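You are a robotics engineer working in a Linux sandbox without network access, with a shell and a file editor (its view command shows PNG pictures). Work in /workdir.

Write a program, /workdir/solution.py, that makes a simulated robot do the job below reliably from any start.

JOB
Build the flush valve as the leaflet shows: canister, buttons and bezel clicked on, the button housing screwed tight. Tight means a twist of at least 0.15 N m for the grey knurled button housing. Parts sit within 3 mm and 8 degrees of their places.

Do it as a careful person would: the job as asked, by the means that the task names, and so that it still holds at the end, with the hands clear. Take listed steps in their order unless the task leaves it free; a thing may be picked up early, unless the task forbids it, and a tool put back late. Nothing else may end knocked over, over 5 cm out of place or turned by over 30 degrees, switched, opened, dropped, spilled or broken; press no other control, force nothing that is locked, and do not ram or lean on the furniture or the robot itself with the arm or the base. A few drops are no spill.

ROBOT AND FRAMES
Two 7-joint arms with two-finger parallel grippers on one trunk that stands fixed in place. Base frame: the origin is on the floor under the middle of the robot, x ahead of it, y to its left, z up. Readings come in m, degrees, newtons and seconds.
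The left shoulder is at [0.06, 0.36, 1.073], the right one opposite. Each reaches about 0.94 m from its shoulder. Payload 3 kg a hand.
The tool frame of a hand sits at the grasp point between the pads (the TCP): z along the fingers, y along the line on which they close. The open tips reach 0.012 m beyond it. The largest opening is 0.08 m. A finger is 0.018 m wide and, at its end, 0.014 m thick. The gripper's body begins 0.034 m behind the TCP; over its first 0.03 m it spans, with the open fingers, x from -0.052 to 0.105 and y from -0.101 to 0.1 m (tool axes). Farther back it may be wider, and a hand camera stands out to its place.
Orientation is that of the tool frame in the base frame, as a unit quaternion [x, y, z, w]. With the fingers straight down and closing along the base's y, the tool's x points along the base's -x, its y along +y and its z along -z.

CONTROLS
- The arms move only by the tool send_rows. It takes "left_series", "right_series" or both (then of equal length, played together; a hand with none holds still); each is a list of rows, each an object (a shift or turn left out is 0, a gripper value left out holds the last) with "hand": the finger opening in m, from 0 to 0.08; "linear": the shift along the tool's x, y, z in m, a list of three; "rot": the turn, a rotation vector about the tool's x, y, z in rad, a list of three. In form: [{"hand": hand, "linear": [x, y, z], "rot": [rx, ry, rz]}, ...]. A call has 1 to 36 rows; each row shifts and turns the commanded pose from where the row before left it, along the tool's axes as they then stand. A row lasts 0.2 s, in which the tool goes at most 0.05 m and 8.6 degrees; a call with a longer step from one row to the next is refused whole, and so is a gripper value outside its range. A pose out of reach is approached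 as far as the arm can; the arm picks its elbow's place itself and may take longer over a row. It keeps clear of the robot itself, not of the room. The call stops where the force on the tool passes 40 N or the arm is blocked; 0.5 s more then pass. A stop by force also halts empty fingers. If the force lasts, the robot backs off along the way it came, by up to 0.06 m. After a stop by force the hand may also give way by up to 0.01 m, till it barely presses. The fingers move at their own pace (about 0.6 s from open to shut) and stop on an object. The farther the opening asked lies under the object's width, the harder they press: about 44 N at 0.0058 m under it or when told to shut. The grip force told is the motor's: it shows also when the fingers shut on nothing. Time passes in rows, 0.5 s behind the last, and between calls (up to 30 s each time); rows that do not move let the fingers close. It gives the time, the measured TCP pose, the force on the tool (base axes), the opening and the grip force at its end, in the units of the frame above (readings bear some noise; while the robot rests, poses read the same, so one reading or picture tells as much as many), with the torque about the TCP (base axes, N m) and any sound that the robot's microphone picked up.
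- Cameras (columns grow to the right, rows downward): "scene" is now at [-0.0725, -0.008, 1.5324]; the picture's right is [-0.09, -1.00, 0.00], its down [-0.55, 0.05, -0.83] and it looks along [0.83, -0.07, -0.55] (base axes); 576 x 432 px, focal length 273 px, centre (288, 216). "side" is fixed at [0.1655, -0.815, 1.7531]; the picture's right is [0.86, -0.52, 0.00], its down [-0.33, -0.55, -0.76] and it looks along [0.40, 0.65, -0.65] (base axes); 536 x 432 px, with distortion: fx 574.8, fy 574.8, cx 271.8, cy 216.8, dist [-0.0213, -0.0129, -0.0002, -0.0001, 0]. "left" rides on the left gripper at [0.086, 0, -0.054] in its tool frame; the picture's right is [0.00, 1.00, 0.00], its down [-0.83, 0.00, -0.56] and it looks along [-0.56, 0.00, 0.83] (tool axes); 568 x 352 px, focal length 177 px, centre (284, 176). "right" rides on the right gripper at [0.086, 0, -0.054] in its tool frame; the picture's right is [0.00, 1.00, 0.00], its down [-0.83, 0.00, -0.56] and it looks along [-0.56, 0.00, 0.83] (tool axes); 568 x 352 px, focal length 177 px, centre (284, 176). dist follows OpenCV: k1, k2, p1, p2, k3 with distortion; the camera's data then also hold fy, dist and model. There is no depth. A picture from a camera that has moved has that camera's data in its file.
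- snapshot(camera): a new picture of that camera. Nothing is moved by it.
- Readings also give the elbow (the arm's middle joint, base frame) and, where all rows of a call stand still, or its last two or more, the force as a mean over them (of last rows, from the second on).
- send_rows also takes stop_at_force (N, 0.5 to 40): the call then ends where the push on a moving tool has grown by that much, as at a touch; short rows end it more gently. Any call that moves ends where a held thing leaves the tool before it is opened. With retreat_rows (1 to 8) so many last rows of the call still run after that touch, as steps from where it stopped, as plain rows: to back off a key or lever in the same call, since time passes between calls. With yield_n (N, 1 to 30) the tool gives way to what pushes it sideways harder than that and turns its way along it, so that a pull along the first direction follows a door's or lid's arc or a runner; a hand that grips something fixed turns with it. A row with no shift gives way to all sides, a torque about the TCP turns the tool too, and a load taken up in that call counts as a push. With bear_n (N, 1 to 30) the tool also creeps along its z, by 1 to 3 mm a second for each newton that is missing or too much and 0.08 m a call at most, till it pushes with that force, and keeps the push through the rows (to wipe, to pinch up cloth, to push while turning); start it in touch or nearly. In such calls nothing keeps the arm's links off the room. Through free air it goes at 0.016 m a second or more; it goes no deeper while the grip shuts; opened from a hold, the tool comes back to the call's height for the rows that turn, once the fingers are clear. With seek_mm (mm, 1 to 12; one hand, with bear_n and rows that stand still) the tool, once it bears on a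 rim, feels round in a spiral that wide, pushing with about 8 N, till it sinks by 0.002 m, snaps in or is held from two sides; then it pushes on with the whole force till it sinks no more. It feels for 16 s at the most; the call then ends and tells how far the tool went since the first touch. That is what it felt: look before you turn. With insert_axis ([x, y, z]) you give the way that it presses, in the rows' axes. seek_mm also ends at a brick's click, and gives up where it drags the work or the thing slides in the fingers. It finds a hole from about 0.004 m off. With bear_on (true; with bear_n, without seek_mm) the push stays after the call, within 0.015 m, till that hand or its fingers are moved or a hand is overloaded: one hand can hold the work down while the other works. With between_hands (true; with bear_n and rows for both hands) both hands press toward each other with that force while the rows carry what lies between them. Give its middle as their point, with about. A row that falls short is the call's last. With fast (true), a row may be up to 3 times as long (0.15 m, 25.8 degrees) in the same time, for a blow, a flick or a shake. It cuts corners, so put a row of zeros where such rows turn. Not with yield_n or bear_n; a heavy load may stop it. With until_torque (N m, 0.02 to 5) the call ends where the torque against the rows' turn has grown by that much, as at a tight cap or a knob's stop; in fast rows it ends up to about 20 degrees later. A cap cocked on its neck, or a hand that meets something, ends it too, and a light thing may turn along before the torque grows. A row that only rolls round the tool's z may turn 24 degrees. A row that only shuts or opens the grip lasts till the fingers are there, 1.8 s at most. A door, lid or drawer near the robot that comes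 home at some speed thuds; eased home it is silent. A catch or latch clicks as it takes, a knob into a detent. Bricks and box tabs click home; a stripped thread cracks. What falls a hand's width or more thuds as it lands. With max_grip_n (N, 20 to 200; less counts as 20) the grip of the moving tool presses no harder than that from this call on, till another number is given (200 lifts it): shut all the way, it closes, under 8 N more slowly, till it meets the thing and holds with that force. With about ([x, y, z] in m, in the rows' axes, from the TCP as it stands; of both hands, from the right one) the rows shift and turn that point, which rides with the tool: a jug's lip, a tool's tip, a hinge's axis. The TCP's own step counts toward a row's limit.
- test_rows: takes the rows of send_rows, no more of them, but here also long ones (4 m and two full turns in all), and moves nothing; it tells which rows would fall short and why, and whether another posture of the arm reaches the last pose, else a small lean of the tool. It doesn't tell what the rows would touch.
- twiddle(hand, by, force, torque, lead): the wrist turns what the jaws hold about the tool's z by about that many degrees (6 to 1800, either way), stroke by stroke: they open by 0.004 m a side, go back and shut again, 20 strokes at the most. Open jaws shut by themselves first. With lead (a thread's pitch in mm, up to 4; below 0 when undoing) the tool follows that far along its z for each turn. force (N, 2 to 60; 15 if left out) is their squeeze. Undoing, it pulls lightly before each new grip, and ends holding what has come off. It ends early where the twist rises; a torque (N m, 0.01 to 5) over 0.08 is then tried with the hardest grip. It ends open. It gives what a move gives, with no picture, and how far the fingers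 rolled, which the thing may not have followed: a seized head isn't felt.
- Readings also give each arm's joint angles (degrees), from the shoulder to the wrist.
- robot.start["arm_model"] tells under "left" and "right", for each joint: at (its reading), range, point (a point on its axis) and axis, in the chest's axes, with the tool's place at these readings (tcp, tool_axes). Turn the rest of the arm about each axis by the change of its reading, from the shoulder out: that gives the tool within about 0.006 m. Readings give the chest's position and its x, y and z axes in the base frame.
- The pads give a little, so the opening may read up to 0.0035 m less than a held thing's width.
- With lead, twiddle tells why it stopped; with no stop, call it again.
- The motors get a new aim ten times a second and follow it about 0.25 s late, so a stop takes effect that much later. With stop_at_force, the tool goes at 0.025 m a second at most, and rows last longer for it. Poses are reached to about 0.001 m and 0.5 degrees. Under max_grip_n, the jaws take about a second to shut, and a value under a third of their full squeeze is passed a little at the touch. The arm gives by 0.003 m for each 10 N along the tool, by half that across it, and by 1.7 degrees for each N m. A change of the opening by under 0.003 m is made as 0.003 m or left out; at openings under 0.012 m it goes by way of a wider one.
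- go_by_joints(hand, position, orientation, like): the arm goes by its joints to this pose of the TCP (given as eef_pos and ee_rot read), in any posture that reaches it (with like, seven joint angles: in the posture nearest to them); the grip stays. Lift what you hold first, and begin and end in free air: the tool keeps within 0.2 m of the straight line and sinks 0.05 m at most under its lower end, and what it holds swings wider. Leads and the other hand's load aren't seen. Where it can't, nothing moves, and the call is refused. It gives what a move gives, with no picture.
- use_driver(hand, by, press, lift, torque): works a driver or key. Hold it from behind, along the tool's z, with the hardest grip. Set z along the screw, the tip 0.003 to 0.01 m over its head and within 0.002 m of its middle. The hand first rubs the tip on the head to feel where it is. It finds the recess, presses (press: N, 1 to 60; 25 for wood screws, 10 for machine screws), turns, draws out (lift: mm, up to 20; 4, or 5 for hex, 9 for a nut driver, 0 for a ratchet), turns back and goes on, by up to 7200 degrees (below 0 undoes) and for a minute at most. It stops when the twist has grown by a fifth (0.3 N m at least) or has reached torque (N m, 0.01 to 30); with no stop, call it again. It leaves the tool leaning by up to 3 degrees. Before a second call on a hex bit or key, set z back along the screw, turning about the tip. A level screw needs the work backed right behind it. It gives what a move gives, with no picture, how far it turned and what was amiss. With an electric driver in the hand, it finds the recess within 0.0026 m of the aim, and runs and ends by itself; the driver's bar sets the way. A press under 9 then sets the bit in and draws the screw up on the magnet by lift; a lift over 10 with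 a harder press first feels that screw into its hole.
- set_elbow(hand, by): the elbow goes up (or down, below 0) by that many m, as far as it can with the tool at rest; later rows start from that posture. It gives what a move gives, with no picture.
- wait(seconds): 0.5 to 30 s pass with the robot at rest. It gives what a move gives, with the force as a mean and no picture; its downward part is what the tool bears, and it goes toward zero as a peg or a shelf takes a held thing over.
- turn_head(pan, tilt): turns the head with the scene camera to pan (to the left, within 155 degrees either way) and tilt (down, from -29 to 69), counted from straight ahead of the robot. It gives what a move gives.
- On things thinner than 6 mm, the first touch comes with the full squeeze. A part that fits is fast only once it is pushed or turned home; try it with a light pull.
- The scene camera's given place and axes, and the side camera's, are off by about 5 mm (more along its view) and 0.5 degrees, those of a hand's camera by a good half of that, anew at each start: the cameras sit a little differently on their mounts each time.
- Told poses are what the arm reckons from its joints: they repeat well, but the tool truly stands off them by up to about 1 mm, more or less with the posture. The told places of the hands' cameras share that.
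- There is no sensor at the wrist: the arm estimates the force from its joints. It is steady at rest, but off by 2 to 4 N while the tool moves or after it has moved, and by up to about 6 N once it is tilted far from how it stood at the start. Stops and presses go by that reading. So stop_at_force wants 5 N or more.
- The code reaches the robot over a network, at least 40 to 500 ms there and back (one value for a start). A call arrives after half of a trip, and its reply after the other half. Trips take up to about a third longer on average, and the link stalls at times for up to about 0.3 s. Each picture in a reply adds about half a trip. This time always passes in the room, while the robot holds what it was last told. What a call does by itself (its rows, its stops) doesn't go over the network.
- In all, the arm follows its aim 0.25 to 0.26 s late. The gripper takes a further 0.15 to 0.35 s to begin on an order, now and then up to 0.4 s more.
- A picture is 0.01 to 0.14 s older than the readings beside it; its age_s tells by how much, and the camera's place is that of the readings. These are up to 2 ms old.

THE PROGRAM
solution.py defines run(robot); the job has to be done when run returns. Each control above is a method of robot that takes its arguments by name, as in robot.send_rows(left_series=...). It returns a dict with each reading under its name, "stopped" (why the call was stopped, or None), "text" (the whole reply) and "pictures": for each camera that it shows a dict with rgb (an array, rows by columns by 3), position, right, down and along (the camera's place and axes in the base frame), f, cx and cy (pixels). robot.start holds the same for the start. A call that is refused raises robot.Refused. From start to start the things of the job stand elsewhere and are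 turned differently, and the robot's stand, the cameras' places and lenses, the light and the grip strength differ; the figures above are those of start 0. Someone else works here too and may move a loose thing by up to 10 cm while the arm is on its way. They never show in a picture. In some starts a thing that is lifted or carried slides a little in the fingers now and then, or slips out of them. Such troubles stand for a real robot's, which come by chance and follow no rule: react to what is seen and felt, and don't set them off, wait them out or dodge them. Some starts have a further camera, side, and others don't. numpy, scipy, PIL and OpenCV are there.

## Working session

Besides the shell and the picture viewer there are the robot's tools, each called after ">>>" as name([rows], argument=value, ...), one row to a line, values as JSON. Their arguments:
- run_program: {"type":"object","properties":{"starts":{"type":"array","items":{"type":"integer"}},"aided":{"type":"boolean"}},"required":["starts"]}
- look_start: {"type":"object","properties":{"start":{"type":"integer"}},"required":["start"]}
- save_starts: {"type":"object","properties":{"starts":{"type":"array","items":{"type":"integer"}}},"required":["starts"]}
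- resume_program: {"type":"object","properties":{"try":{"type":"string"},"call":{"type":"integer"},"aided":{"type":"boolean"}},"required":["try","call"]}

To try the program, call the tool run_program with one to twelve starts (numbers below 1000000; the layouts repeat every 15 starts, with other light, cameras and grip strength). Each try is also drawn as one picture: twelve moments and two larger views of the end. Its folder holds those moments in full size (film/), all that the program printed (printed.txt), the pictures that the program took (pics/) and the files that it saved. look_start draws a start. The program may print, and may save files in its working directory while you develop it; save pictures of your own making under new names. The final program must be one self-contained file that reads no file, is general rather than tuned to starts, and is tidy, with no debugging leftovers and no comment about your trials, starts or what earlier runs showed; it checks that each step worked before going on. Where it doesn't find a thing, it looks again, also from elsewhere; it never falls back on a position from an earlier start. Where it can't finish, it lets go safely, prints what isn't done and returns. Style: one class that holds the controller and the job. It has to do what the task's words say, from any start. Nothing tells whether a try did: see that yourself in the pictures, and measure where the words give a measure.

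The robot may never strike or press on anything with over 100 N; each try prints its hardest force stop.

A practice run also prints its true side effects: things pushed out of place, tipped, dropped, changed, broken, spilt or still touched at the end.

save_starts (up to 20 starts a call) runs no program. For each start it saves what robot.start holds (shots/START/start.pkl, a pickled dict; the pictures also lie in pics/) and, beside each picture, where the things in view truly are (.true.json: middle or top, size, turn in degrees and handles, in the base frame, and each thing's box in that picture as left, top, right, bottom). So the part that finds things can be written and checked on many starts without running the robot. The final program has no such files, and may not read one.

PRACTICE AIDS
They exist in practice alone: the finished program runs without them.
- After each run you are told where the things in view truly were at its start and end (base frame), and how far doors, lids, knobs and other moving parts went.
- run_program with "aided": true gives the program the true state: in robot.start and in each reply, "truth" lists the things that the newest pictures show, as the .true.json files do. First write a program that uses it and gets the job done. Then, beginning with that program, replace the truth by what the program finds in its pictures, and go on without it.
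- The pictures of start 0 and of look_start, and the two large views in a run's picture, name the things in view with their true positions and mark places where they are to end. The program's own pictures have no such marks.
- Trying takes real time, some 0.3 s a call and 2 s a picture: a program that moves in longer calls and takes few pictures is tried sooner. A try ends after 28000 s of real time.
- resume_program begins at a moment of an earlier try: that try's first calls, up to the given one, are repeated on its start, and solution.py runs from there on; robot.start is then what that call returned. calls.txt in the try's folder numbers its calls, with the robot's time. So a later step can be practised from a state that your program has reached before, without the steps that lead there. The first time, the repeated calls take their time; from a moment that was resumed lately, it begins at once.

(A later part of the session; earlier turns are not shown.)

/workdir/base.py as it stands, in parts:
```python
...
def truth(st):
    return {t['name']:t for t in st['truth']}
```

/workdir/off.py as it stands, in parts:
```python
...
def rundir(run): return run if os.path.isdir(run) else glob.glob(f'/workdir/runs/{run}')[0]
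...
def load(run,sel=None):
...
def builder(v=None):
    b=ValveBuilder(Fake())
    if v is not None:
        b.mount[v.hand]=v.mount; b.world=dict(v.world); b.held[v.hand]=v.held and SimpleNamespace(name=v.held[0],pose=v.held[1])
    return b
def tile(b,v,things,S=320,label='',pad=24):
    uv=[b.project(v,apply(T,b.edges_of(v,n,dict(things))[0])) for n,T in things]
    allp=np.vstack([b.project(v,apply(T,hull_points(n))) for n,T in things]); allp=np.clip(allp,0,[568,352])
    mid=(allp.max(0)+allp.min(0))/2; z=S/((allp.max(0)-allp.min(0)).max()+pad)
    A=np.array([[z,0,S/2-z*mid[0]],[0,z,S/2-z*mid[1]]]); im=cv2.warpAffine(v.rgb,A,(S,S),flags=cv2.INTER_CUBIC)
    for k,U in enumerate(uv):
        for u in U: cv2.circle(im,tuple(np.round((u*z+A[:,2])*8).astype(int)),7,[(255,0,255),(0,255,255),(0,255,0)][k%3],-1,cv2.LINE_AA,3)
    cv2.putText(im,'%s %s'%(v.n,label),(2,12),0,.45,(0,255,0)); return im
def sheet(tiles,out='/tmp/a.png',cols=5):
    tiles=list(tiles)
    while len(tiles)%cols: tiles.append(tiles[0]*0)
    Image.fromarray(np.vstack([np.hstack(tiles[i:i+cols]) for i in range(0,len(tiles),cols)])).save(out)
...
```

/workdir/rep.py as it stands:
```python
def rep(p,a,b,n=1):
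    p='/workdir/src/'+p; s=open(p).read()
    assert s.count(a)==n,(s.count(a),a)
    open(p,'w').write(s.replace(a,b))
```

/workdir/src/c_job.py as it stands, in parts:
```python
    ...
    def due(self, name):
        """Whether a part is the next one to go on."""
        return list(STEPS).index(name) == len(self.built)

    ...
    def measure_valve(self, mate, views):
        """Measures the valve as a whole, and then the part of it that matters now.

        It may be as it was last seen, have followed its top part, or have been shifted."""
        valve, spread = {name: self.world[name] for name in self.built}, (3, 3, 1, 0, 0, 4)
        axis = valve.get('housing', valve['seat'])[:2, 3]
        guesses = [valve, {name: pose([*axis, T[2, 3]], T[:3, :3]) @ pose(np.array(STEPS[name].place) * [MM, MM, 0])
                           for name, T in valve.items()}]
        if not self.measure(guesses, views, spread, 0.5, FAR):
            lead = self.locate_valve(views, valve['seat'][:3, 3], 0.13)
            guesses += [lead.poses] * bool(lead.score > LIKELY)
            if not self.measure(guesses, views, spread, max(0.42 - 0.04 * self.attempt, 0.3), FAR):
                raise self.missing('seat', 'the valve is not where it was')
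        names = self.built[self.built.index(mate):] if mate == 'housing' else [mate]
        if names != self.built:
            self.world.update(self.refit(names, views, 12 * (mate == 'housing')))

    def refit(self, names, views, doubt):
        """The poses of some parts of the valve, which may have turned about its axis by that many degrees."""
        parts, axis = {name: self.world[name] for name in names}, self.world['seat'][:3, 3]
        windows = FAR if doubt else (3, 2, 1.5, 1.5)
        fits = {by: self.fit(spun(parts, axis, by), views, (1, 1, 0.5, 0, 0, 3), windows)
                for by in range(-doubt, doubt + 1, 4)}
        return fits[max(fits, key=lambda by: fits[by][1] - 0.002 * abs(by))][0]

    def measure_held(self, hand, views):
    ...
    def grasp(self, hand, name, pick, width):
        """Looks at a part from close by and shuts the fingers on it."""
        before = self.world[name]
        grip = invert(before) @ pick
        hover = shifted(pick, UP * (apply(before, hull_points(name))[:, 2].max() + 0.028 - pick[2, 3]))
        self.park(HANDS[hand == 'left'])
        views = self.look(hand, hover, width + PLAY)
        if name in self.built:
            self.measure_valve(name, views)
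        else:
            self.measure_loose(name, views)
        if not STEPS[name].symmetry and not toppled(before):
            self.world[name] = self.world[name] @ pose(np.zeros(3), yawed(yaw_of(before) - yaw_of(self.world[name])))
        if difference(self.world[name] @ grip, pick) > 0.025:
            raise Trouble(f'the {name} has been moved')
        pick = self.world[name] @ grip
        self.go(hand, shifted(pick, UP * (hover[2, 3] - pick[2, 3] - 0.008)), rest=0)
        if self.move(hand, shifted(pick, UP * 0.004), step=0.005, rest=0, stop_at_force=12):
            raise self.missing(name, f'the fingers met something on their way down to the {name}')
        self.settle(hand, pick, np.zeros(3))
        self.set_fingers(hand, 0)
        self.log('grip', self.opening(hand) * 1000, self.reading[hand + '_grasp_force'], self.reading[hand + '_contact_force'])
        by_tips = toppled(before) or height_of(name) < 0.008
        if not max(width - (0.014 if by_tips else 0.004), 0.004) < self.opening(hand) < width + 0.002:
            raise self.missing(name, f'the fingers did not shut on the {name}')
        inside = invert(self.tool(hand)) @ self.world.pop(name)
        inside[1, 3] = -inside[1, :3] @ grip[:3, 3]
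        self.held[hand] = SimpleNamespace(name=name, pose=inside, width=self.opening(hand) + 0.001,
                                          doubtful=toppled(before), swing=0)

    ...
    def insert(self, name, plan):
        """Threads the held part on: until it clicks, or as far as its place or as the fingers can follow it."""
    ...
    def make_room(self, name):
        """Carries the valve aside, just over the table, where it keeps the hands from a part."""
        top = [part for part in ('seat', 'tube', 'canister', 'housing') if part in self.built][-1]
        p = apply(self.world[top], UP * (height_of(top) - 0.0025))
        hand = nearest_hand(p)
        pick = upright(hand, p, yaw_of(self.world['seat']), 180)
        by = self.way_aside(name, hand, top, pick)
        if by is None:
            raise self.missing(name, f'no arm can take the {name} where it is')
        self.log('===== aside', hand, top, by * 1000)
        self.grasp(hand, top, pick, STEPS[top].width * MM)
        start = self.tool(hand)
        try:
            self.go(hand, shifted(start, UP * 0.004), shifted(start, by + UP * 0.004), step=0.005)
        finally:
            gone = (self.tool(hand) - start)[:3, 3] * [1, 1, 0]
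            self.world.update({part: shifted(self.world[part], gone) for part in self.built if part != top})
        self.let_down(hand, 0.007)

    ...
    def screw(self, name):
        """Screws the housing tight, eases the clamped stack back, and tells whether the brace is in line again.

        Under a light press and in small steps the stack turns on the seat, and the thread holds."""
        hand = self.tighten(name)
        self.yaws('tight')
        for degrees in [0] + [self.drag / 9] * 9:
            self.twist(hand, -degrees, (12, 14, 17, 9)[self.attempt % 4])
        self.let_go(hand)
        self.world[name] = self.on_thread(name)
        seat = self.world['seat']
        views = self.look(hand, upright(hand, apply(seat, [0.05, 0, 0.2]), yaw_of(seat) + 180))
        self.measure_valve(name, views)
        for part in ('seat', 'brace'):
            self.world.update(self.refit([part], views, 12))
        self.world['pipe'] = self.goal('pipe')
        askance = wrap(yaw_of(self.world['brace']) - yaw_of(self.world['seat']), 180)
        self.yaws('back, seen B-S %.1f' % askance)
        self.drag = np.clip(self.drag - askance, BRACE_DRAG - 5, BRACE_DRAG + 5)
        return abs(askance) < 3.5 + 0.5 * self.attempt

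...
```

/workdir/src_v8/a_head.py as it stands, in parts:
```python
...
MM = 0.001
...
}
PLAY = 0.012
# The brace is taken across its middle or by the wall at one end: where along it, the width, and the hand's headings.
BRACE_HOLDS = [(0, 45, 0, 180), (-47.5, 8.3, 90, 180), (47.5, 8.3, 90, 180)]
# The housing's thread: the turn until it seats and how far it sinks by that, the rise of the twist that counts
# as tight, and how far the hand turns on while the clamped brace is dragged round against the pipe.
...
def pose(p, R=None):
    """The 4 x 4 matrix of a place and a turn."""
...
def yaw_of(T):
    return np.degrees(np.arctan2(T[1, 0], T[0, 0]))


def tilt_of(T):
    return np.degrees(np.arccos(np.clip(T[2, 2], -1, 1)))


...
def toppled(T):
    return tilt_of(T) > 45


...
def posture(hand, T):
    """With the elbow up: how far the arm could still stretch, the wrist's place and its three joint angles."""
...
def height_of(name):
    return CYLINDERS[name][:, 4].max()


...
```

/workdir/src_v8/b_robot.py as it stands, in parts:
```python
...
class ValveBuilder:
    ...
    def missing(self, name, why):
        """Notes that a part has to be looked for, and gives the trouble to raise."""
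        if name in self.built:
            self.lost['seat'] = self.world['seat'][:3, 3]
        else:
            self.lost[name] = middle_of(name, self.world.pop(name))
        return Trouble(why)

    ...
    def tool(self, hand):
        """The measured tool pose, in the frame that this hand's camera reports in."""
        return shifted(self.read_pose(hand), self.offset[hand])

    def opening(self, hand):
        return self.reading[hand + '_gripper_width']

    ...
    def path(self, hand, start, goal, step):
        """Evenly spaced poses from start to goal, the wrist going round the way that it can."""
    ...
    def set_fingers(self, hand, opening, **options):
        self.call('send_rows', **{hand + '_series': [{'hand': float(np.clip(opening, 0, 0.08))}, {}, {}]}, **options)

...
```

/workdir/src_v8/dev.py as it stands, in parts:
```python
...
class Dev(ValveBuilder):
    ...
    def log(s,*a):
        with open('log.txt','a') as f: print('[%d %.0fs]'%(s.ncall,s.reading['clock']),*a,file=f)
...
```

```bash
cd /workdir && grep -n "aside\|believed\|truth seat\|no crowding\|topple" runs/057_start22*/log.txt | cut -c1-170; sed -n '/checkpoint canister/,/has not ended/p' runs/057_start222/log.txt | grep "    fit" | cut -c1-200; echo; for r in runs/053_start*; do sed -n '/===== pipe/,/checkpoint pipe/p' $r/log.txt | grep "fit \['seat'\]" | sed 's/.*share//' | tr '\n' ' '; done; echo; for s in 222 224 225; do sed -n '/checkpoint survey/,/checkpoint washer/p' runs/057_start$s/log.txt | grep "=====\|grip\|entry False\|down\|held\|note"| cut -c1-150; done
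```

```text
runs/057_start222/log.txt:1:[0 0s] topple ['ring', 'housing', 'small button'] ['washer', 'blue rod']
runs/057_start222/log.txt:483:[497 980s] note no crowding place
runs/057_start222/log.txt:484:[497 980s] ===== aside left tube [-16.44  25.09   0.  ]
runs/057_start222/log.txt:494:[514 1021s] truth seat [695.7  49.  740. ] yaw -89.0 tilt 0.0;
runs/057_start222/log.txt:495:[514 1021s] note believed [695.   50.1 740.1] yaw -117.4 tilt 0.0
runs/057_start223/log.txt:1:[0 0s] topple ['float', 'housing', 'large button'] ['washer', 'pipe']
runs/057_start223/log.txt:117:[162 350s] note no crowding place
runs/057_start223/log.txt:118:[162 350s] ===== aside left tube [-12.67  27.2    0.  ]
runs/057_start223/log.txt:124:[176 389s] truth seat [702.1  42.7 740. ] yaw -58.0 tilt 0.0;
runs/057_start223/log.txt:125:[176 389s] note believed [701.5  46.3 740.1] yaw -60.3 tilt 0.0
runs/057_start223/log.txt:808:[492 1112s] note no crowding place
runs/057_start223/log.txt:809:[492 1112s] ===== aside left canister [-18.99  23.23   0.  ]
runs/057_start223/log.txt:815:[506 1142s] truth seat [684.1  65.7 740. ] yaw -58.0 tilt 0.0;
runs/057_start223/log.txt:816:[506 1142s] note believed [684.1  64.3 740.3] yaw -58.0 tilt 0.0
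runs/057_start223/log.txt:961:[720 1556s] ===== aside left housing [  20. -140.    0.]
runs/057_start223/log.txt:968:[737 1597s] truth seat [702.5 -72.  740. ] yaw -60.0 tilt 0.0;
runs/057_start223/log.txt:969:[737 1597s] note believed [703.4 -73.5 740.3] yaw -58.9 tilt 0.0
runs/057_start223/log.txt:971:[737 1597s] ===== aside right housing [-17.36  98.48   0.  ]
runs/057_start224/log.txt:1:[0 0s] topple ['float', 'housing', 'small button'] ['washer', 'blue rod']
runs/057_start224/log.txt:519:[534 974s] note no crowding place
runs/057_start224/log.txt:520:[534 974s] ===== aside left tube [-29.69  -4.33   0.  ]
runs/057_start224/log.txt:529:[550 1010s] truth seat [683.1 -17.5 740. ] yaw -75.0 tilt 0.0;
runs/057_start224/log.txt:530:[550 1010s] note believed [683.2 -19.7 740.1] yaw -99.5 tilt 0.0
runs/057_start224/log.txt:734:[737 1354s] note no crowding place
runs/057_start224/log.txt:735:[737 1354s] ===== aside left canister [20.  0.  0.]
runs/057_start224/log.txt:758:[760 1404s] truth seat [682.9 -17.6 740. ] yaw -74.0 tilt 0.0;
runs/057_start224/log.txt:881:[942 1754s] ===== aside left housing [ -10. -160.    0.]
runs/057_start224/log.txt:889:[958 1787s] truth seat [ 663.1 -165.5  740. ] yaw -75.0 tilt 0.0;
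runs/057_start224/log.txt:890:[958 1787s] note believed [ 664.1 -165.3  740.7] yaw -74.6 tilt 0.0
runs/057_start224/log.txt:892:[958 1787s] ===== aside right housing [17.36 98.48  0.  ]
runs/057_start225/log.txt:1:[0 0s] topple ['float', 'housing', 'small button'] ['washer', 'green rod']
runs/057_start225/log.txt:277:[322 612s] note no crowding place
runs/057_start225/log.txt:278:[322 612s] ===== aside left tube [-6.74 29.23  0.  ]
runs/057_start225/log.txt:285:[337 656s] truth seat [719.3  37.  740. ] yaw -91.0 tilt 0.0;
runs/057_start225/log.txt:286:[337 656s] note believed [718.5  37.9 740. ] yaw -118.4 tilt 0.0
runs/057_start225/log.txt:408:[468 896s] note no crowding place
runs/057_start225/log.txt:409:[468 896s] ===== aside left canister [-25.53 -15.75   0.  ]
runs/057_start225/log.txt:417:[483 924s] truth seat [695.3  22.  740. ] yaw -91.0 tilt 0.0;
runs/057_start225/log.txt:418:[483 924s] note believed [694.   21.9 740.5] yaw -90.8 tilt 0.0
runs/057_start225/log.txt:536:[663 1251s] ===== aside left housing [  20. -160.    0.]
runs/057_start225/log.txt:544:[679 1289s] truth seat [ 696.3 -124.   740. ] yaw -91.0 tilt 0.0;
runs/057_start225/log.txt:545:[679 1289s] note believed [ 696.6 -125.8  740.7] yaw -90.3 tilt 0.0
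runs/057_start225/log.txt:547:[679 1289s] ===== aside right housing [56.38 20.52  0.  ]
[572 1135s]     fit ['pipe']  3 d [ 0.09  0.09 -0.73] r [ 0.04 -0.17  0.  ] share 0.83
[572 1135s]     fit ['pipe']  3 d [ 2.12  0.06 -0.74] r [-0.01 -0.27  0.  ] share 0.86
[572 1135s]     fit ['pipe']  3 d [-0.46  0.41  0.13] r [ 0.25  0.14 -0.  ] share 0.27
[585 1161s]     fit ['seat', 'washer', 'tube', 'float', 'ring', 'canister']  3 d [ 0.34  1.37 -0.04] r [0.   0.   0.11] share 0.53
[585 1161s]     fit ['seat', 'washer', 'tube', 'float', 'ring', 'canister']  3 d [ 0.34  1.37 -0.04] r [0.   0.   0.11] share 0.53
[585 1161s]     fit ['seat']  3 d [-0.2   0.25  0.14] r [0.   0.   0.31] share 0.41
[585 1161s]     fit ['pipe'] H 2 d [-0.04 -0.18 -0.01] r [ 0.08  0.46 -0.03] share 0.78
[604 1198s]     fit ['pipe']  1 d [ 0.03 -0.18 -0.09] r [-0.16 -0.    0.  ] share 0.22
[610 1205s]     fit ['pipe']  3 d [ 1.14 -0.66 -0.05] r [-0.17 -0.79  0.  ] share 0.26

 0.77  0.88  0.81  0.75  0.79  0.84  0.77  0.73  0.78  0.75  0.75  0.68 
[44 99s] ===== away washer
[52 140s] grip 45.699999999999996 33.8 [0.2, -1.0, 3.1]
[56 149s] note moved washer [ 1. -1. -8.] yaw 0
[57 151s] ===== washer right pitch 0 0 rolls 0 1 drop 3 
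[68 168s] grip 40.0 33.6 [1.8, -3.4, 0.7]
[75 179s] held 0.56 [-0.17 -0.18  0.21] swing 0.5
[122 268s] held 0.58 [-0.1  -0.19  0.03] swing 0.1
[173 366s] held 0.57 [-0.04 -0.2   0.1 ] swing 0.1
[213 446s] note the washer does not go on
[218 458s] ===== washer right pitch 0 0 rolls 0 0 drop 3 
[228 473s] grip 39.6 33.6 [1.3, -4.4, 2.6]
[235 483s] held 0.54 [-0.08 -0.15  0.46] swing 0.5
[279 566s] held 0.52 [-0.07 -0.09  0.17] swing 0.1
[326 654s] held 0.53 [-0.05 -0.1   0.13] swing 0.0
[369 743s] note the washer does not go on
[374 755s] ===== washer left pitch 0 0 rolls 60 -35 drop 3 
[386 778s] grip 40.4 30.3 [-0.8, 2.1, -1.4]
[393 788s] held 0.54 [-0.22 -0.11  0.26] swing 0.5
[435 866s] held 0.60 [-0.16 -0.14  0.14] swing 0.2
[440 878s] entry False [ 0.52 -0.56 45.82] 0.05 [-2.9, 2.5, 6.5] 40.0
[441 880s] down  [ 1.04 -0.27 45.42] 0.11 [-0.8, -0.7, -0.6] 45.0
[446 890s] entry False [-0.04  0.45 37.92] 0.19 [-2.4, 0.1, 0.7] 45.0
[447 894s] down  [0.44 0.43 3.72] 0.31 [-0.9, 0.9, 0.8] 45.0
[448 896s] note moved washer [ 0.  0. -4.] yaw 0
[44 91s] ===== seat right [-30.  15.   0.]
[54 134s] grip 15.100000000000001 29.8 [-0.7, 1.1, 0.5]
[59 142s] ===== away washer
[70 160s] grip 44.8 30.1 [-0.3, 0.1, 0.4]
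[74 172s] note moved washer [  0.   1. -10.] yaw 0
[75 174s] ===== washer right pitch 0 0 rolls -30 -4 drop 3 
[85 187s] grip 40.9 26.4 [-0.2, 0.4, -0.6]
[92 196s] held 0.43 [-0.08 -0.22  0.29] swing 0.1
[137 274s] held 0.36 [-0.11 -0.11  1.32] swing 0.1
[178 346s] held 0.44 [-0.06 -0.04 -0.08] swing 0.2
[214 413s] note the washer does not go on
[219 425s] ===== washer right pitch 0 0 rolls -30 -5 drop 3 
[231 442s] grip 39.199999999999996 26.8 [-0.5, 0.5, -0.4]
[238 451s] held 0.38 [-0.06 -0.16  0.28] swing 0.2
[282 528s] held 0.39 [-0.15 -0.09  0.13] swing 0.3
[334 620s] held 0.41 [-0.11 -0.02  0.18] swing 0.1
[374 697s] note the washer does not go on
[379 708s] ===== washer right pitch 0 0 rolls -30 -5 drop 3 
[389 722s] grip 38.9 29.3 [-0.9, -0.9, -0.1]
[396 731s] held 0.35 [-0.23 -0.14  0.07] swing 0.3
[441 810s] held 0.38 [-0.21 -0.04  0.2 ] swing 0.3
[488 892s] held 0.40 [-0.06 -0.01  0.11] swing 0.1
[505 928s] entry False [-0.28 -0.1  38.87] 0.32 [0.2, -0.2, 1.1] 43.7
[506 931s] down  [0.13 0.11 3.18] 0.18 [-1.5, 0.7, -0.4] 43.7
[44 92s] ===== seat left [-30. -25.   0.]
[54 136s] grip 15.299999999999999 38.0 [2.3, 0.4, 1.8]
[59 144s] ===== away washer
[70 163s] grip 45.400000000000006 38.0 [2.6, 1.6, 1.8]
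[74 173s] note moved washer [ 0.  0. -7.] yaw 0
[75 175s] ===== washer left pitch 0 0 rolls 10 33 drop 3 
[87 195s] grip 38.5 38.1 [0.6, -1.0, 0.8]
[94 204s] held 0.49 [-0.36 -0.03 -0.18] swing 0.4
[141 286s] held 0.55 [-0.13 -0.09 -0.03] swing 0.0
[189 373s] held 0.56 [-0.02 -0.16  0.26] swing 0.0
[233 457s] note the washer does not go on
[238 467s] ===== washer right pitch 0 0 rolls 50 5 drop 3 
[250 487s] grip 38.5 36.6 [1.0, -1.7, 0.9]
[257 496s] held 0.38 [-0.13 -0.08  0.4 ] swing 0.6
[291 561s] entry False [ 0.14 -0.64 39.42] 0.03 [2.5, -1.8, 0.4] 44.2
[292 564s] down  [-0.94 -0.71  3.72] 0.19 [3.8, -1.2, 1.6] 44.2
[293 566s] note moved washer [ 1.  0. -4.] yaw 0
```

```bash
cd /workdir && cat > /tmp/w1.py <<'EOF'
import sys; sys.path.insert(0,'/workdir')
from off import *
V,tr=load('057_start225',lambda k,n:n<300)
ns=[n for n,v in V.items() if v.held and v.held[0]=='washer']; print(ns)
tiles=[]
for n in ns[2::3]:
    v=V[n]; b=builder(v); tiles.append(tile(b,v,[('washer',v.tool@v.held[1])],400,pad=40))
sheet(tiles,cols=4)
EOF
python /tmp/w1.py
```

```text
[90, 92, 94, 137, 139, 141, 185, 187, 189, 253, 255, 257]
```

View /tmp/a.png

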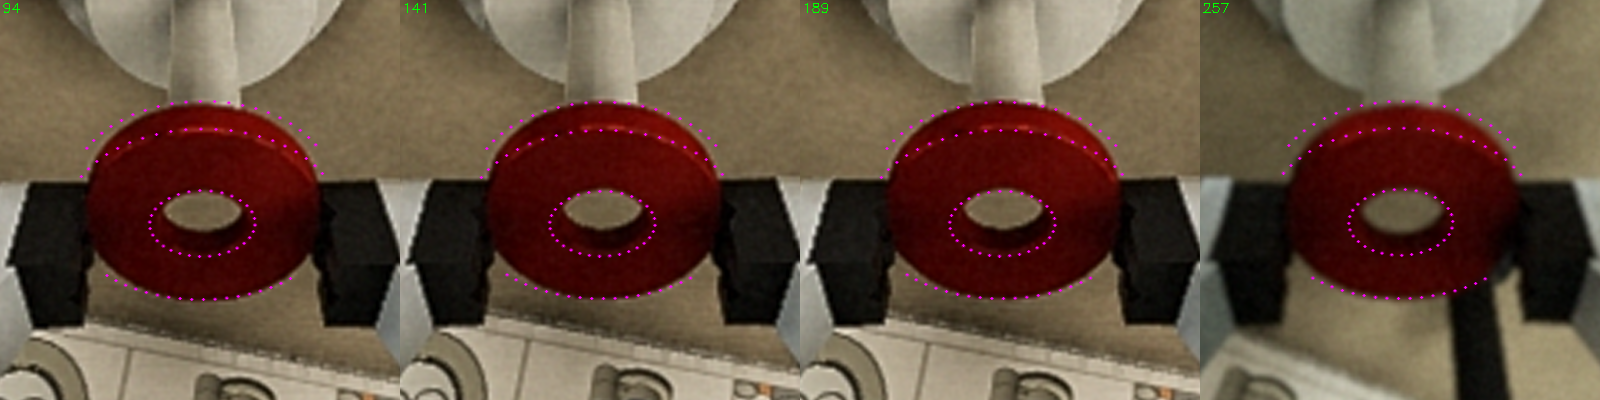

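```bash
cd /workdir && sed -n 733,760p runs/057_start224/log.txt | cut -c1-200; echo; sed -n '/canister slipped/,/checkpoint canister/p' runs/057_start223/log.txt | grep -v "settle\|    fit" | cut -c1-220
```

```text
[737 1354s] == checkpoint brace
[737 1354s] note no crowding place
[737 1354s] ===== aside left canister [20.  0.  0.]
[743 1366s]     fit ['seat', 'washer', 'tube', 'float', 'ring', 'canister', 'pipe', 'brace']  3 d [ 0.18 -0.01  0.13] r [ 0.   -0.    0.61] share 0.58
[743 1366s]     fit ['seat', 'washer', 'tube', 'float', 'ring', 'canister', 'pipe', 'brace']  3 d [0.25 0.19 0.03] r [ 0.   -0.    0.47] share 0.59
[743 1366s]     fit ['canister']  3 d [ 0.05 -0.07 -0.07] r [ 0. -0.  0.] share 0.70
[746 1371s]    settle [-0.3  -0.01  0.36]
[747 1373s]    settle [ 0.2   0.09 -0.04]
[748 1374s] grip 43.7 29.8 [-0.3, 1.2, -1.5]
[748 1374s] note the fingers did not shut on the canister
[748 1374s] == checkpoint trouble
[760 1404s]     fit ['large button']  3 d [-0.5   0.07 -0.02] r [ 0. -0. -0.] share 0.72
[760 1404s]     fit ['seat', 'washer', 'tube', 'float', 'ring', 'canister', 'pipe', 'brace']  4 d [-0.52 -0.27  0.  ] r [-0.   -0.   -0.15] share 0.43
[760 1404s]     fit ['seat', 'washer', 'tube', 'float', 'ring', 'canister', 'pipe', 'brace']  4 d [-0.54 -0.27  0.  ] r [-0.   -0.    0.42] share 0.46
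[760 1404s]     fit ['seat', 'washer', 'tube', 'float', 'ring', 'canister', 'pipe', 'brace']  4 d [-0.55 -0.19  0.  ] r [-0.   -0.    1.03] share 0.45
[760 1404s]     fit ['seat', 'washer', 'tube', 'float', 'ring', 'canister', 'pipe', 'brace']  4 d [-0.6  -0.25  0.  ] r [-0.   -0.    0.18] share 0.55
[760 1404s]     fit ['seat', 'washer', 'tube', 'float', 'ring', 'canister', 'pipe', 'brace']  4 d [-0.6 -0.3  0. ] r [-0.   -0.    0.42] share 0.46
[760 1404s]     fit ['seat', 'washer', 'tube', 'float', 'ring', 'canister', 'pipe', 'brace']  4 d [-0.55  0.54 -0.  ] r [-0.    0.   -0.53] share 0.14
[760 1404s]     fit ['seat', 'washer', 'tube', 'float', 'ring', 'canister', 'pipe', 'brace']  4 d [-0.68  0.08 -0.  ] r [0.   0.   0.16] share 0.13
[760 1404s]     fit ['seat', 'washer', 'tube', 'float', 'ring', 'canister', 'pipe', 'brace']  3 d [-0.02 -0.81 -0.  ] r [0.   0.   1.79] share 0.11
[760 1404s]     fit ['seat', 'washer', 'tube', 'float', 'ring', 'canister', 'pipe', 'brace']  3 d [-0.46  0.37  0.  ] r [-0.    0.    1.09] share 0.09
[760 1404s]     fit ['seat', 'washer', 'tube', 'float', 'ring', 'canister', 'pipe', 'brace']  4 d [-0.08 -0.13  0.  ] r [-0.   -0.   -1.39] share 0.09
[760 1404s]     fit ['seat', 'washer', 'tube', 'float', 'ring', 'canister', 'pipe', 'brace']  4 d [-0.41  0.76 -0.  ] r [-0.    0.   -0.08] share 0.07
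[760 1404s]     fit ['seat', 'washer', 'tube', 'float', 'ring', 'canister', 'pipe', 'brace']  3 d [-0.67 -0.42 -0.  ] r [-0.    0.    1.21] share 0.10
[760 1404s]     fit ['seat', 'washer', 'tube', 'float', 'ring', 'canister', 'pipe', 'brace']  3 d [-1.06 -0.09 -0.  ] r [ 0.    0.   -0.99] share 0.11
[760 1404s] truth seat [682.9 -17.6 740. ] yaw -74.0 tilt 0.0;
[760 1404s] note found seat [683.5 -16.7 740.7] yaw -73.6 tilt 0.0
[760 1404s] ===== housing left pitch 0 0 rolls -70 -1 drop 0 

[256 551s] note the canister slipped out of the fingers
[256 551s] == checkpoint trouble
[257 553s] note moved canister [-2. -4. -3.] yaw -164
[265 574s] note posture left [-72.4, -11.7, 64.5, 136.7, 14.0, 49.1, -10.3]
[266 577s]    leads 199 0.55 [743.6 129.2 768.2] yaw 65.5 tilt 89.5; 0.37 [728.4  96.8 769.9] yaw 65.0 tilt 91.0; 0.36 [779.2 206.5 769.3] yaw -114.7 tilt 90.7;
[266 577s] truth canister [766. 181. 769.] yaw 155.0 tilt 90.0;
[266 577s] note found canister [743.6 129.2 768.2] yaw 65.5 tilt 89.5
[266 577s] ===== canister left pitch 30 60 rolls 79 2 drop 0 
[278 619s] grip 56.7 35.1 [1.7, -0.4, 1.2]
[285 634s] held 0.89 [-0.48  0.04 -0.4 ] swing 0.2
[290 646s] entry False [  0.66  -0.54 104.83] 0.39 [2.0, 1.1, 2.7] 56.7
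[291 647s]   >>  {'left hand out of reach, approached as far as the arm can': 'row 3 (row 3: joint 6 at its end (1 is at the shoulder); short by 0.004 m and 0.0 degrees)'}
[292 648s] down  [ -0.04  -0.32 100.27] 1.12 [1.3, 0.1, 1.3] 56.7
[295 653s]   >>  {'left hand out of reach, approached as far as the arm can': 'row 4 (row 4: joint 6 at its end (1 is at the shoulder); short by 0.004 m and 0.0 degrees)'}
[297 658s] entry False [ 1.14  0.71 97.76] 1.22 [0.4, 0.3, 4.0] 56.7
[298 665s] down  [ 2.04 -1.5  28.71] 4.96 [0.8, 1.5, 2.9] 56.7
[299 666s]   >>  {'left hand out of reach, approached as far as the arm can': 'row 1 (row 1: joint 6 at its end (1 is at the shoulder); short by 0.005 m and 2.0 degrees)'}
[299 666s] note the left arm stopped: it fell short
[299 666s] == checkpoint trouble
[302 679s]   >> stopped in row 5 (left hand): the force on the tool changed by as much 
[303 681s] note moved canister [3. 5. 0.] yaw -179
[304 683s] note moved canister [-2. -4.  0.] yaw -180
[305 684s] ===== canister left pitch 31 60 rolls -166 -1 drop 0 
[316 708s] grip 56.099999999999994 34.4 [-1.3, -1.2, 2.1]
[324 725s] held 0.91 [-0.75 -0.04 -0.27] swing 0.1
[327 732s]   >>  {'left hand out of reach, approached as far as the arm can': 'row 1 (row 1: joint 6 at its end (1 is at the shoulder); short by 0.003 m and 1.0 degrees)'}
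[328 733s]   >>  {'left hand out of reach, approached as far as the arm can': 'row 3 (row 3: joint 6 at its end (1 is at the shoulder); short by 0.005 m and 0.0 degrees)'}
[329 736s] entry False [  1.54   0.43 110.71] 0.74 [0.1, 0.8, 1.7] 55.800000000000004
[331 746s] down  [ 1.9  -0.3  29.51] 5.39 [-0.8, 0.4, 5.5] 55.800000000000004
[332 747s]   >>  {'left hand out of reach, approached as far as the arm can': 'row 1 (row 1: joint 6 at its end (1 is at the shoulder); short by 0.004 m and 3.0 degrees)'}
[332 747s] note the left arm stopped: it fell short
[332 747s] == checkpoint trouble
[335 759s]   >> stopped in row 5 (left hand): the force on the tool changed by as much 
[336 760s] note moved canister [ 3. -6. -3.] yaw -138
[338 764s] ===== canister left pitch 31 60 rolls -150 -1 drop 0 
[344 778s] note the canister is not where it was
[344 778s] == checkpoint trouble
[355 812s]    leads 199 0.56 [ 663.1 -141.1  766.6] yaw 166.4 tilt 89.7; 0.49 [ 580.6 -121.4  766.7] yaw -13.3 tilt 89.9; 0.32 [ 690.6 -147.5  773.8] yaw 166.2 tilt 94.8;
[355 812s] truth canister [ 609. -128.  768.] yaw -104.0 tilt 90.0;
[355 812s] note found canister [ 663.1 -141.1  766.6] yaw 166.4 tilt 89.7
[355 812s] ===== canister left pitch 36 60 rolls -146 -5 drop 0 
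[365 858s] grip 57.3 34.9 [0.6, -0.1, 1.5]
[373 874s] held 0.93 [ 0.42 -0.07 -0.62] swing 0.4
[378 886s] entry False [  0.05   0.19 102.86] 0.38 [-0.1, -0.1, 0.7] 57.3
[379 887s]   >>  {'left hand out of reach, approached as far as the arm can': 'row 2 (row 2: joint 6 at its end (1 is at the shoulder); short by 0.004 m and 0.0 degrees)'}
[380 888s] down  [  0.32   0.32 100.06] 0.34 [0.0, 0.7, 1.5] 57.3
[385 898s] entry False [ 0.79  0.32 96.07] 0.06 [0.0, 0.0, 1.5] 57.3
[386 899s]   >>  {'left hand out of reach, approached as far as the arm can': 'row 2 (row 2: joint 6 at its end (1 is at the shoulder); short by 0.004 m and 0.0 degrees)'}
[386 899s] down  [ 0.82  0.07 93.54] 0.47 [0.4, 0.7, 1.0] 57.3
[388 902s]   >>  {'left hand out of reach, approached as far as the arm can': 'row 3 (row 3: joint 6 at its end (1 is at the shoulder); short by 0.004 m and 0.0 degrees)'}
[389 904s] entry False [-0.24  0.98 91.9 ] 0.81 [-0.4, 0.5, 0.5] 57.3
[390 912s] down  [ 1.57  2.3  28.79] 3.83 [0.9, 0.6, 3.0] 57.3
[391 913s]   >>  {'left hand out of reach, approached as far as the arm can': 'row 1 (row 1: joint 6 at its end (1 is at the shoulder); short by 0.004 m and 2.0 degrees)'}
[391 913s] note the left arm stopped: it fell short
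[391 913s] == checkpoint trouble
[394 924s]   >> stopped in row 6 (left hand): the force on the tool changed by as much 
[397 929s] ===== canister left pitch 0 0 rolls -70 -2 drop 0 
[409 950s] grip 32.7 35.4 [-1.0, -0.7, 3.5]
[416 959s] held 0.84 [ 0.16 -0.33 -0.07] swing 0.2
[420 969s] entry False [  0.06  -0.22 103.09] 0.17 [1.0, -1.9, 2.5] 32.7
[422 978s] down  [0.51 0.02 1.19] 0.10 [-2.1, 0.6, 3.7] 32.7
[423 981s]   >> stopped in row 10 (left hand): the force on the tool changed by as muc {'heard': 'snap'}
[423 981s] click 28 [-3.1, 1.9, 2.2]
[425 984s] == checkpoint canister
```

```bash
cd /workdir && python - <<'EOF'
from rep import rep
rep('c_job.py','''        by_tips = toppled(before) or height_of(name) < 0.008
        if not max(width - (0.014 if by_tips else 0.004), 0.004) < self.opening(hand) < width + 0.002:
            raise self.missing(name, f'the fingers did not shut on the {name}')
''','''        give = 0.014 if toppled(before) or name in RUBBER else 0.004
        if not max(width - give, 0.004) < self.opening(hand) < width + 0.002:
            raise self.missing(name, f'the fingers did not shut on the {name}')
        if name in RUBBER and self.opening(hand) < width - 0.003:
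            self.set_fingers(hand, width - RUBBER[name] * MM)
            self.log('eased', self.opening(hand) * 1000, self.reading[hand + '_grasp_force'])
''')
rep('a_head.py','''PLAY = 0.012
''','''PLAY = 0.012
# By how many mm a rubber part may be squashed in the grip, for its hole to stay round enough.
RUBBER = {'washer': 2}
''')
rep('c_job.py','''        if names != self.built:
            self.world.update(self.refit(names, views, 12 * (mate == 'housing')))
''','''        if names != self.built:
            found, share = self.refit(names, views, 12 * (mate == 'housing'))
            if mate == 'seat' and share < 0.6:
                found, share = self.refit(names, views, 64)
            self.world.update(found)
''')
rep('c_job.py','''        """The poses of some parts of the valve, which may have turned about its axis by that many degrees."""''',
'''        """Fits some parts of the valve, which may have turned about its axis by that many degrees."""''')
rep('c_job.py','''0.002 * abs(by))][0]
''','''0.002 * abs(by))]
''')
rep('c_job.py','''            self.world.update(self.refit([part], views, 12))
''','''            self.world.update(self.refit([part], views, 12)[0])
''')
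EOF
cat > /tmp/y1.py <<'EOF'
import sys; sys.path.insert(0,'/workdir')
from off import *
for run,calls in [('057_start222',None)]+[(os.path.basename(d),None) for d in sorted(glob.glob('/workdir/runs/053_*'))[:6]]:
    tr=pickle.load(open(rundir(run)+'/trace.pkl','rb'))['trace']
    sel=[(n,kw) for n,c,kw,_,_ in tr if c=='fit' and list(kw['things'])==['seat'] and tuple(kw['spread'])==(1,1,0.5,0,0,3)]
    ns={k for n,kw in sel for k in kw['views']}
    V,_=load(run,lambda k,n:n in ns)
    for n,kw in sel[:6]:
        vs=[V[k] for k in kw['views']]; v=vs[-1]; b=builder(v); b.mount=kw['mount']; b.world=dict(kw['world']); h=kw['held'][v.hand]; b.held[v.hand]=h and SimpleNamespace(name=h[0],pose=h[1])
        t=time.time(); f,s=b.refit(['seat'],vs,64)
        print(run,n,h and h[0],'plain %.2f yaw %.1f | scan %.2f yaw %.1f | true %.1f'%(kw['out'][1],yaw_of(kw['out'][0]['seat']),s,yaw_of(f['seat']),yaw_of(v.truth['seat'])),(f['seat']-kw['out'][0]['seat'])[:3,3]*1000,'%.1fs'%(time.time()-t),flush=True)
EOF
timeout 400 python /tmp/y1.py
```

```text
057_start222 467 tube plain 0.90 yaw -116.9 | scan 0.90 yaw -116.9 | true -117.0 [ 0. -0.  0.] 5.6s
057_start222 558 canister plain 0.00 yaw -118.8 | scan 0.77 yaw -87.5 | true -89.0 [-0.05 -0.68  0.16] 1.6s
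057_start222 585 pipe plain 0.41 yaw -118.4 | scan 0.83 yaw -88.1 | true -88.0 [-0.11 -0.43  0.33] 4.7s
057_start222 729 pipe plain 0.37 yaw -119.3 | scan 0.79 yaw -87.5 | true -87.0 [-0.14 -0.75  0.52] 4.9s
057_start222 767 pipe plain 0.22 yaw -120.7 | scan 0.70 yaw -87.2 | true -87.0 [ 0.19 -0.29  0.68] 3.0s
053_start190 102 tube plain 0.82 yaw -58.9 | scan 0.83 yaw -58.9 | true -59.0 [-0.02  0.    0.04] 4.6s
053_start190 207 canister plain 0.76 yaw -59.2 | scan 0.76 yaw -59.2 | true -59.0 [-0.    0.01 -0.  ] 4.1s
053_start190 236 pipe plain 0.77 yaw -59.7 | scan 0.76 yaw -59.7 | true -59.0 [ 0.2  -0.1   0.16] 4.1s
053_start192 85 tube plain 0.82 yaw -122.8 | scan 0.82 yaw -122.8 | true -123.0 [-0.02  0.01  0.01] 5.0s
053_start192 172 canister plain 0.67 yaw -122.8 | scan 0.90 yaw -146.8 | true -123.0 [ 0.2   0.19 -0.03] 2.3s
053_start192 199 pipe plain 0.88 yaw -123.3 | scan 0.87 yaw -123.3 | true -123.0 [-0.01  0.01  0.02] 4.1s
053_start197 87 tube plain 0.92 yaw -82.1 | scan 0.92 yaw -82.1 | true -82.0 [ 0.01 -0.    0.02] 5.0s
053_start197 168 canister plain 0.90 yaw -82.0 | scan 0.87 yaw -81.9 | true -82.0 [ 0.03 -0.09  0.05] 2.1s
053_start197 197 pipe plain 0.81 yaw -81.6 | scan 0.80 yaw -81.7 | true -82.0 [0.11 0.04 0.01] 4.4s
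053_start199 85 tube plain 0.87 yaw -101.5 | scan 0.88 yaw -101.5 | true -102.0 [ 0.03 -0.   -0.  ] 4.9s
053_start199 166 canister plain 0.87 yaw -102.0 | scan 0.86 yaw -102.0 | true -102.0 [ 0.01 -0.01  0.02] 4.7s
053_start199 195 pipe plain 0.75 yaw -102.0 | scan 0.74 yaw -102.0 | true -102.0 [ 0.04 -0.09  0.03] 4.8s
053_start200 103 tube plain 0.93 yaw -121.1 | scan 0.93 yaw -121.1 | true -121.0 [ 0.01 -0.    0.01] 5.5s
053_start200 176 canister plain 0.00 yaw -121.3 | scan 0.16 yaw -58.1 | true -121.0 [0.28 0.2  0.03] 1.3s
053_start200 205 pipe plain 0.79 yaw -121.4 | scan 0.79 yaw -121.3 | true -121.0 [-0.03 -0.03  0.03] 3.9s
053_start201 110 tube plain 0.88 yaw -109.7 | scan 0.89 yaw -109.7 | true -110.0 [-0.    0.   -0.01] 5.5s
053_start201 185 canister plain 0.87 yaw -109.9 | scan 0.88 yaw -109.8 | true -110.0 [-0.03  0.01 -0.01] 5.1s
053_start201 214 pipe plain 0.84 yaw -110.0 | scan 0.84 yaw -109.9 | true -110.0 [-0.02 -0.06  0.05] 4.2s
```

```bash
cd /workdir && python - <<'EOF'
from rep import rep
rep('c_job.py',"if mate == 'seat' and share < 0.6:","if mate == 'seat' and self.due('pipe') and share < 0.6:")
rep('c_job.py',"UP * (height_of(top) - 0.0025))","UP * (height_of(top) - 0.001))")
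EOF
cat > /tmp/j2.py <<'EOF'
import sys; sys.path.insert(0,'/workdir')
from off import *
run,a,b_=sys.argv[1],int(sys.argv[2]),int(sys.argv[3]); hand=sys.argv[4]
tr=pickle.load(open(rundir(run)+'/trace.pkl','rb'))['trace']
for n,c,kw,text,_ in tr:
    if c=='send_rows' and a<=n<=b_:
        g=lambda k:np.array(eval(re.findall(hand+'_'+k+r': (\[.*?\])',text)[0]))
        T=pose(g('eef_pos'),Rotation.from_quat(g('ee_rot')).as_matrix()); A=posture(hand,T)
        print(n,g('eef_pos')*1000,'lean %.0f'%(180-tilt_of(T)),g('joint angles'),'| twist %.0f bend %.0f spare %.0f'%(A.twist,A.bend,A.spare*1000))
EOF
python /tmp/j2.py 057_start223 276 300 left; python - <<'EOF'
import pickle
S=pickle.load(open('/workdir/shots/0/start.pkl','rb')); m=S['arm_model']['left']
print([j['range'] for j in m['joints']] if 'joints' in m else m)
EOF
grep -c "joint 6 at its end" runs/0[3-5]*/log.txt | grep -v ":0"; grep -h "===== .* pitch" runs/0[2-5]*/log.txt | awk '{for(i=1;i<=NF;i++) if($i=="pitch" && $(i+2)>=50) print}' | cut -c1-100 | wc -l
```

```text
276 [771.6 192.9 774.7] lean 30 [ 3.9 63.   4.7 64.2 27.2 65.6 57.8] | twist 32 bend 67 spare 37
277 [771.5 193.4 774.7] lean 30 [ 3.9 63.   4.7 64.2 27.2 65.6 57.8] | twist 32 bend 67 spare 37
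278 [771.5 193.4 774.8] lean 30 [ 3.9 63.   4.7 64.2 27.2 65.6 57.8] | twist 32 bend 67 spare 37
279 [771.9 193.9 815. ] lean 30 [ 3.7 58.5  4.6 66.5 27.  67.7 58.9] | twist 31 bend 69 spare 42
280 [715.2  85.8 977.2] lean 59 [ -7.2  36.4  38.8 119.3  22.  -32.6 -37.3] | twist 163 bend 6 spare 139
282 [677.4   4.3 976.9] lean 59 [ 19.   32.7  19.5 117.8  27.6 -32.9 -27.2] | twist 139 bend 9 spare 150
284 [696.7  44.6 967.1] lean 59 [ 13.1  33.3  19.1 119.6  16.9 -32.8 -20.9] | twist 166 bend 7 spare 139
286 [696.   44.9 957.4] lean 59 [ 32.   33.   -5.9 120.5   0.7 -32.7   3.5] | twist 169 bend 8 spare 140
287 [695.9  44.9 957.2] lean 59 [ 32.   33.   -5.8 120.5   0.8 -32.7   3.4] | twist 169 bend 8 spare 140
288 [695.4  45.6 958.9] lean 59 [ 31.9  32.7  -5.8 120.7   0.7 -32.6   3.4] | twist 169 bend 8 spare 140
289 [696.3  44.7 958.5] lean 60 [ 34.   33.2  -8.7 120.4  -1.7 -32.9   6.2] | twist 171 bend 8 spare 140
290 [696.3  44.4 949.4] lean 59 [ 34.3  34.3  -8.8 120.   -0.8 -33.1   6.3] | twist 168 bend 8 spare 140
291 [696.4  44.1 944.9] lean 59 [ 32.6  34.5  -6.3 119.8   1.1 -32.5   3.5] | twist 167 bend 8 spare 138
292 [696.3  44.1 944.9] lean 59 [ 32.6  34.5  -6.3 119.8   1.1 -32.5   3.5] | twist 167 bend 8 spare 138
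293 [696.4  43.9 945.6] lean 59 [ 32.6  34.4  -6.3 119.8   1.1 -32.4   3.5] | twist 167 bend 8 spare 138
294 [697.4  44.7 946. ] lean 59 [ 32.3  34.4  -6.5 119.8   0.  -32.6   4.7] | twist 169 bend 8 spare 137
295 [696.9  43.9 950.8] lean 59 [ 30.7  33.9  -4.2 119.9   1.9 -32.8   1.8] | twist 169 bend 8 spare 139
296 [696.9  45.2 947.6] lean 59 [ 32.5  34.4  -6.6 119.9   0.3 -33.1   4.3] | twist 170 bend 8 spare 139
297 [697.6  45.1 942.4] lean 58 [ 34.1  34.9  -8.6 119.6  -0.8 -32.6   6.1] | twist 168 bend 8 spare 137
298 [702.5  40.9 873.5] lean 55 [ 33.2  43.6  -7.6 114.6  -0.5 -32.6   6.4] | twist 168 bend 8 spare 121
299 [702.4  40.9 873.5] lean 55 [ 33.2  43.6  -7.6 114.6  -0.5 -32.5   6.4] | twist 167 bend 8 spare 121
300 [ 589.  -112.9  926.3] lean 31 [  15.    32.7   25.7  108.5  -51.    15.6 -129.3] | twist 8 bend 8 spare 190
{'at': [-1.57, -9.1, -0.84, 134.44, -0.2, 54.69, -2.32], 'range': [[-164.0, 164.0], [-99.0, 99.0], [-164.0, 164.0], [6.0, 174.0], [-164.0, 164.0], [-33.0, 179.0], [-209.0, 119.0]], 'point': [[0.06, 0.36, 0.0], [0.06, 0.36, 0.0], [0.01, 0.3586, 0.312], [0.0914, 0.3621, 0.3251], [0.4521, 0.3768, 0.1703], [0.4521, 0.3768, 0.1703], [0.54, 0.3804, 0.0632]], 'axis': [[0.0, 0.0, -1.0], [-0.0273, 0.9996, 0.0], [0.1581, 0.0043, -0.9874], [-0.0418, 0.9991, -0.0023], [-0.8151, -0.0328, 0.5784], [-0.0397, 0.9992, 0.0006], [0.0005, -0.0006, 1.0]], 'slides': [False, False, False, False, False, False, False], 'tcp': [0.5399, 0.3804, -0.0368], 'tool_axes': [[-1.0, 0.0007, 0.0005], [0.0007, 1.0, 0.0006], [-0.0005, 0.0006, -1.0]]}
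runs/057_start223/log.txt:10
24
```

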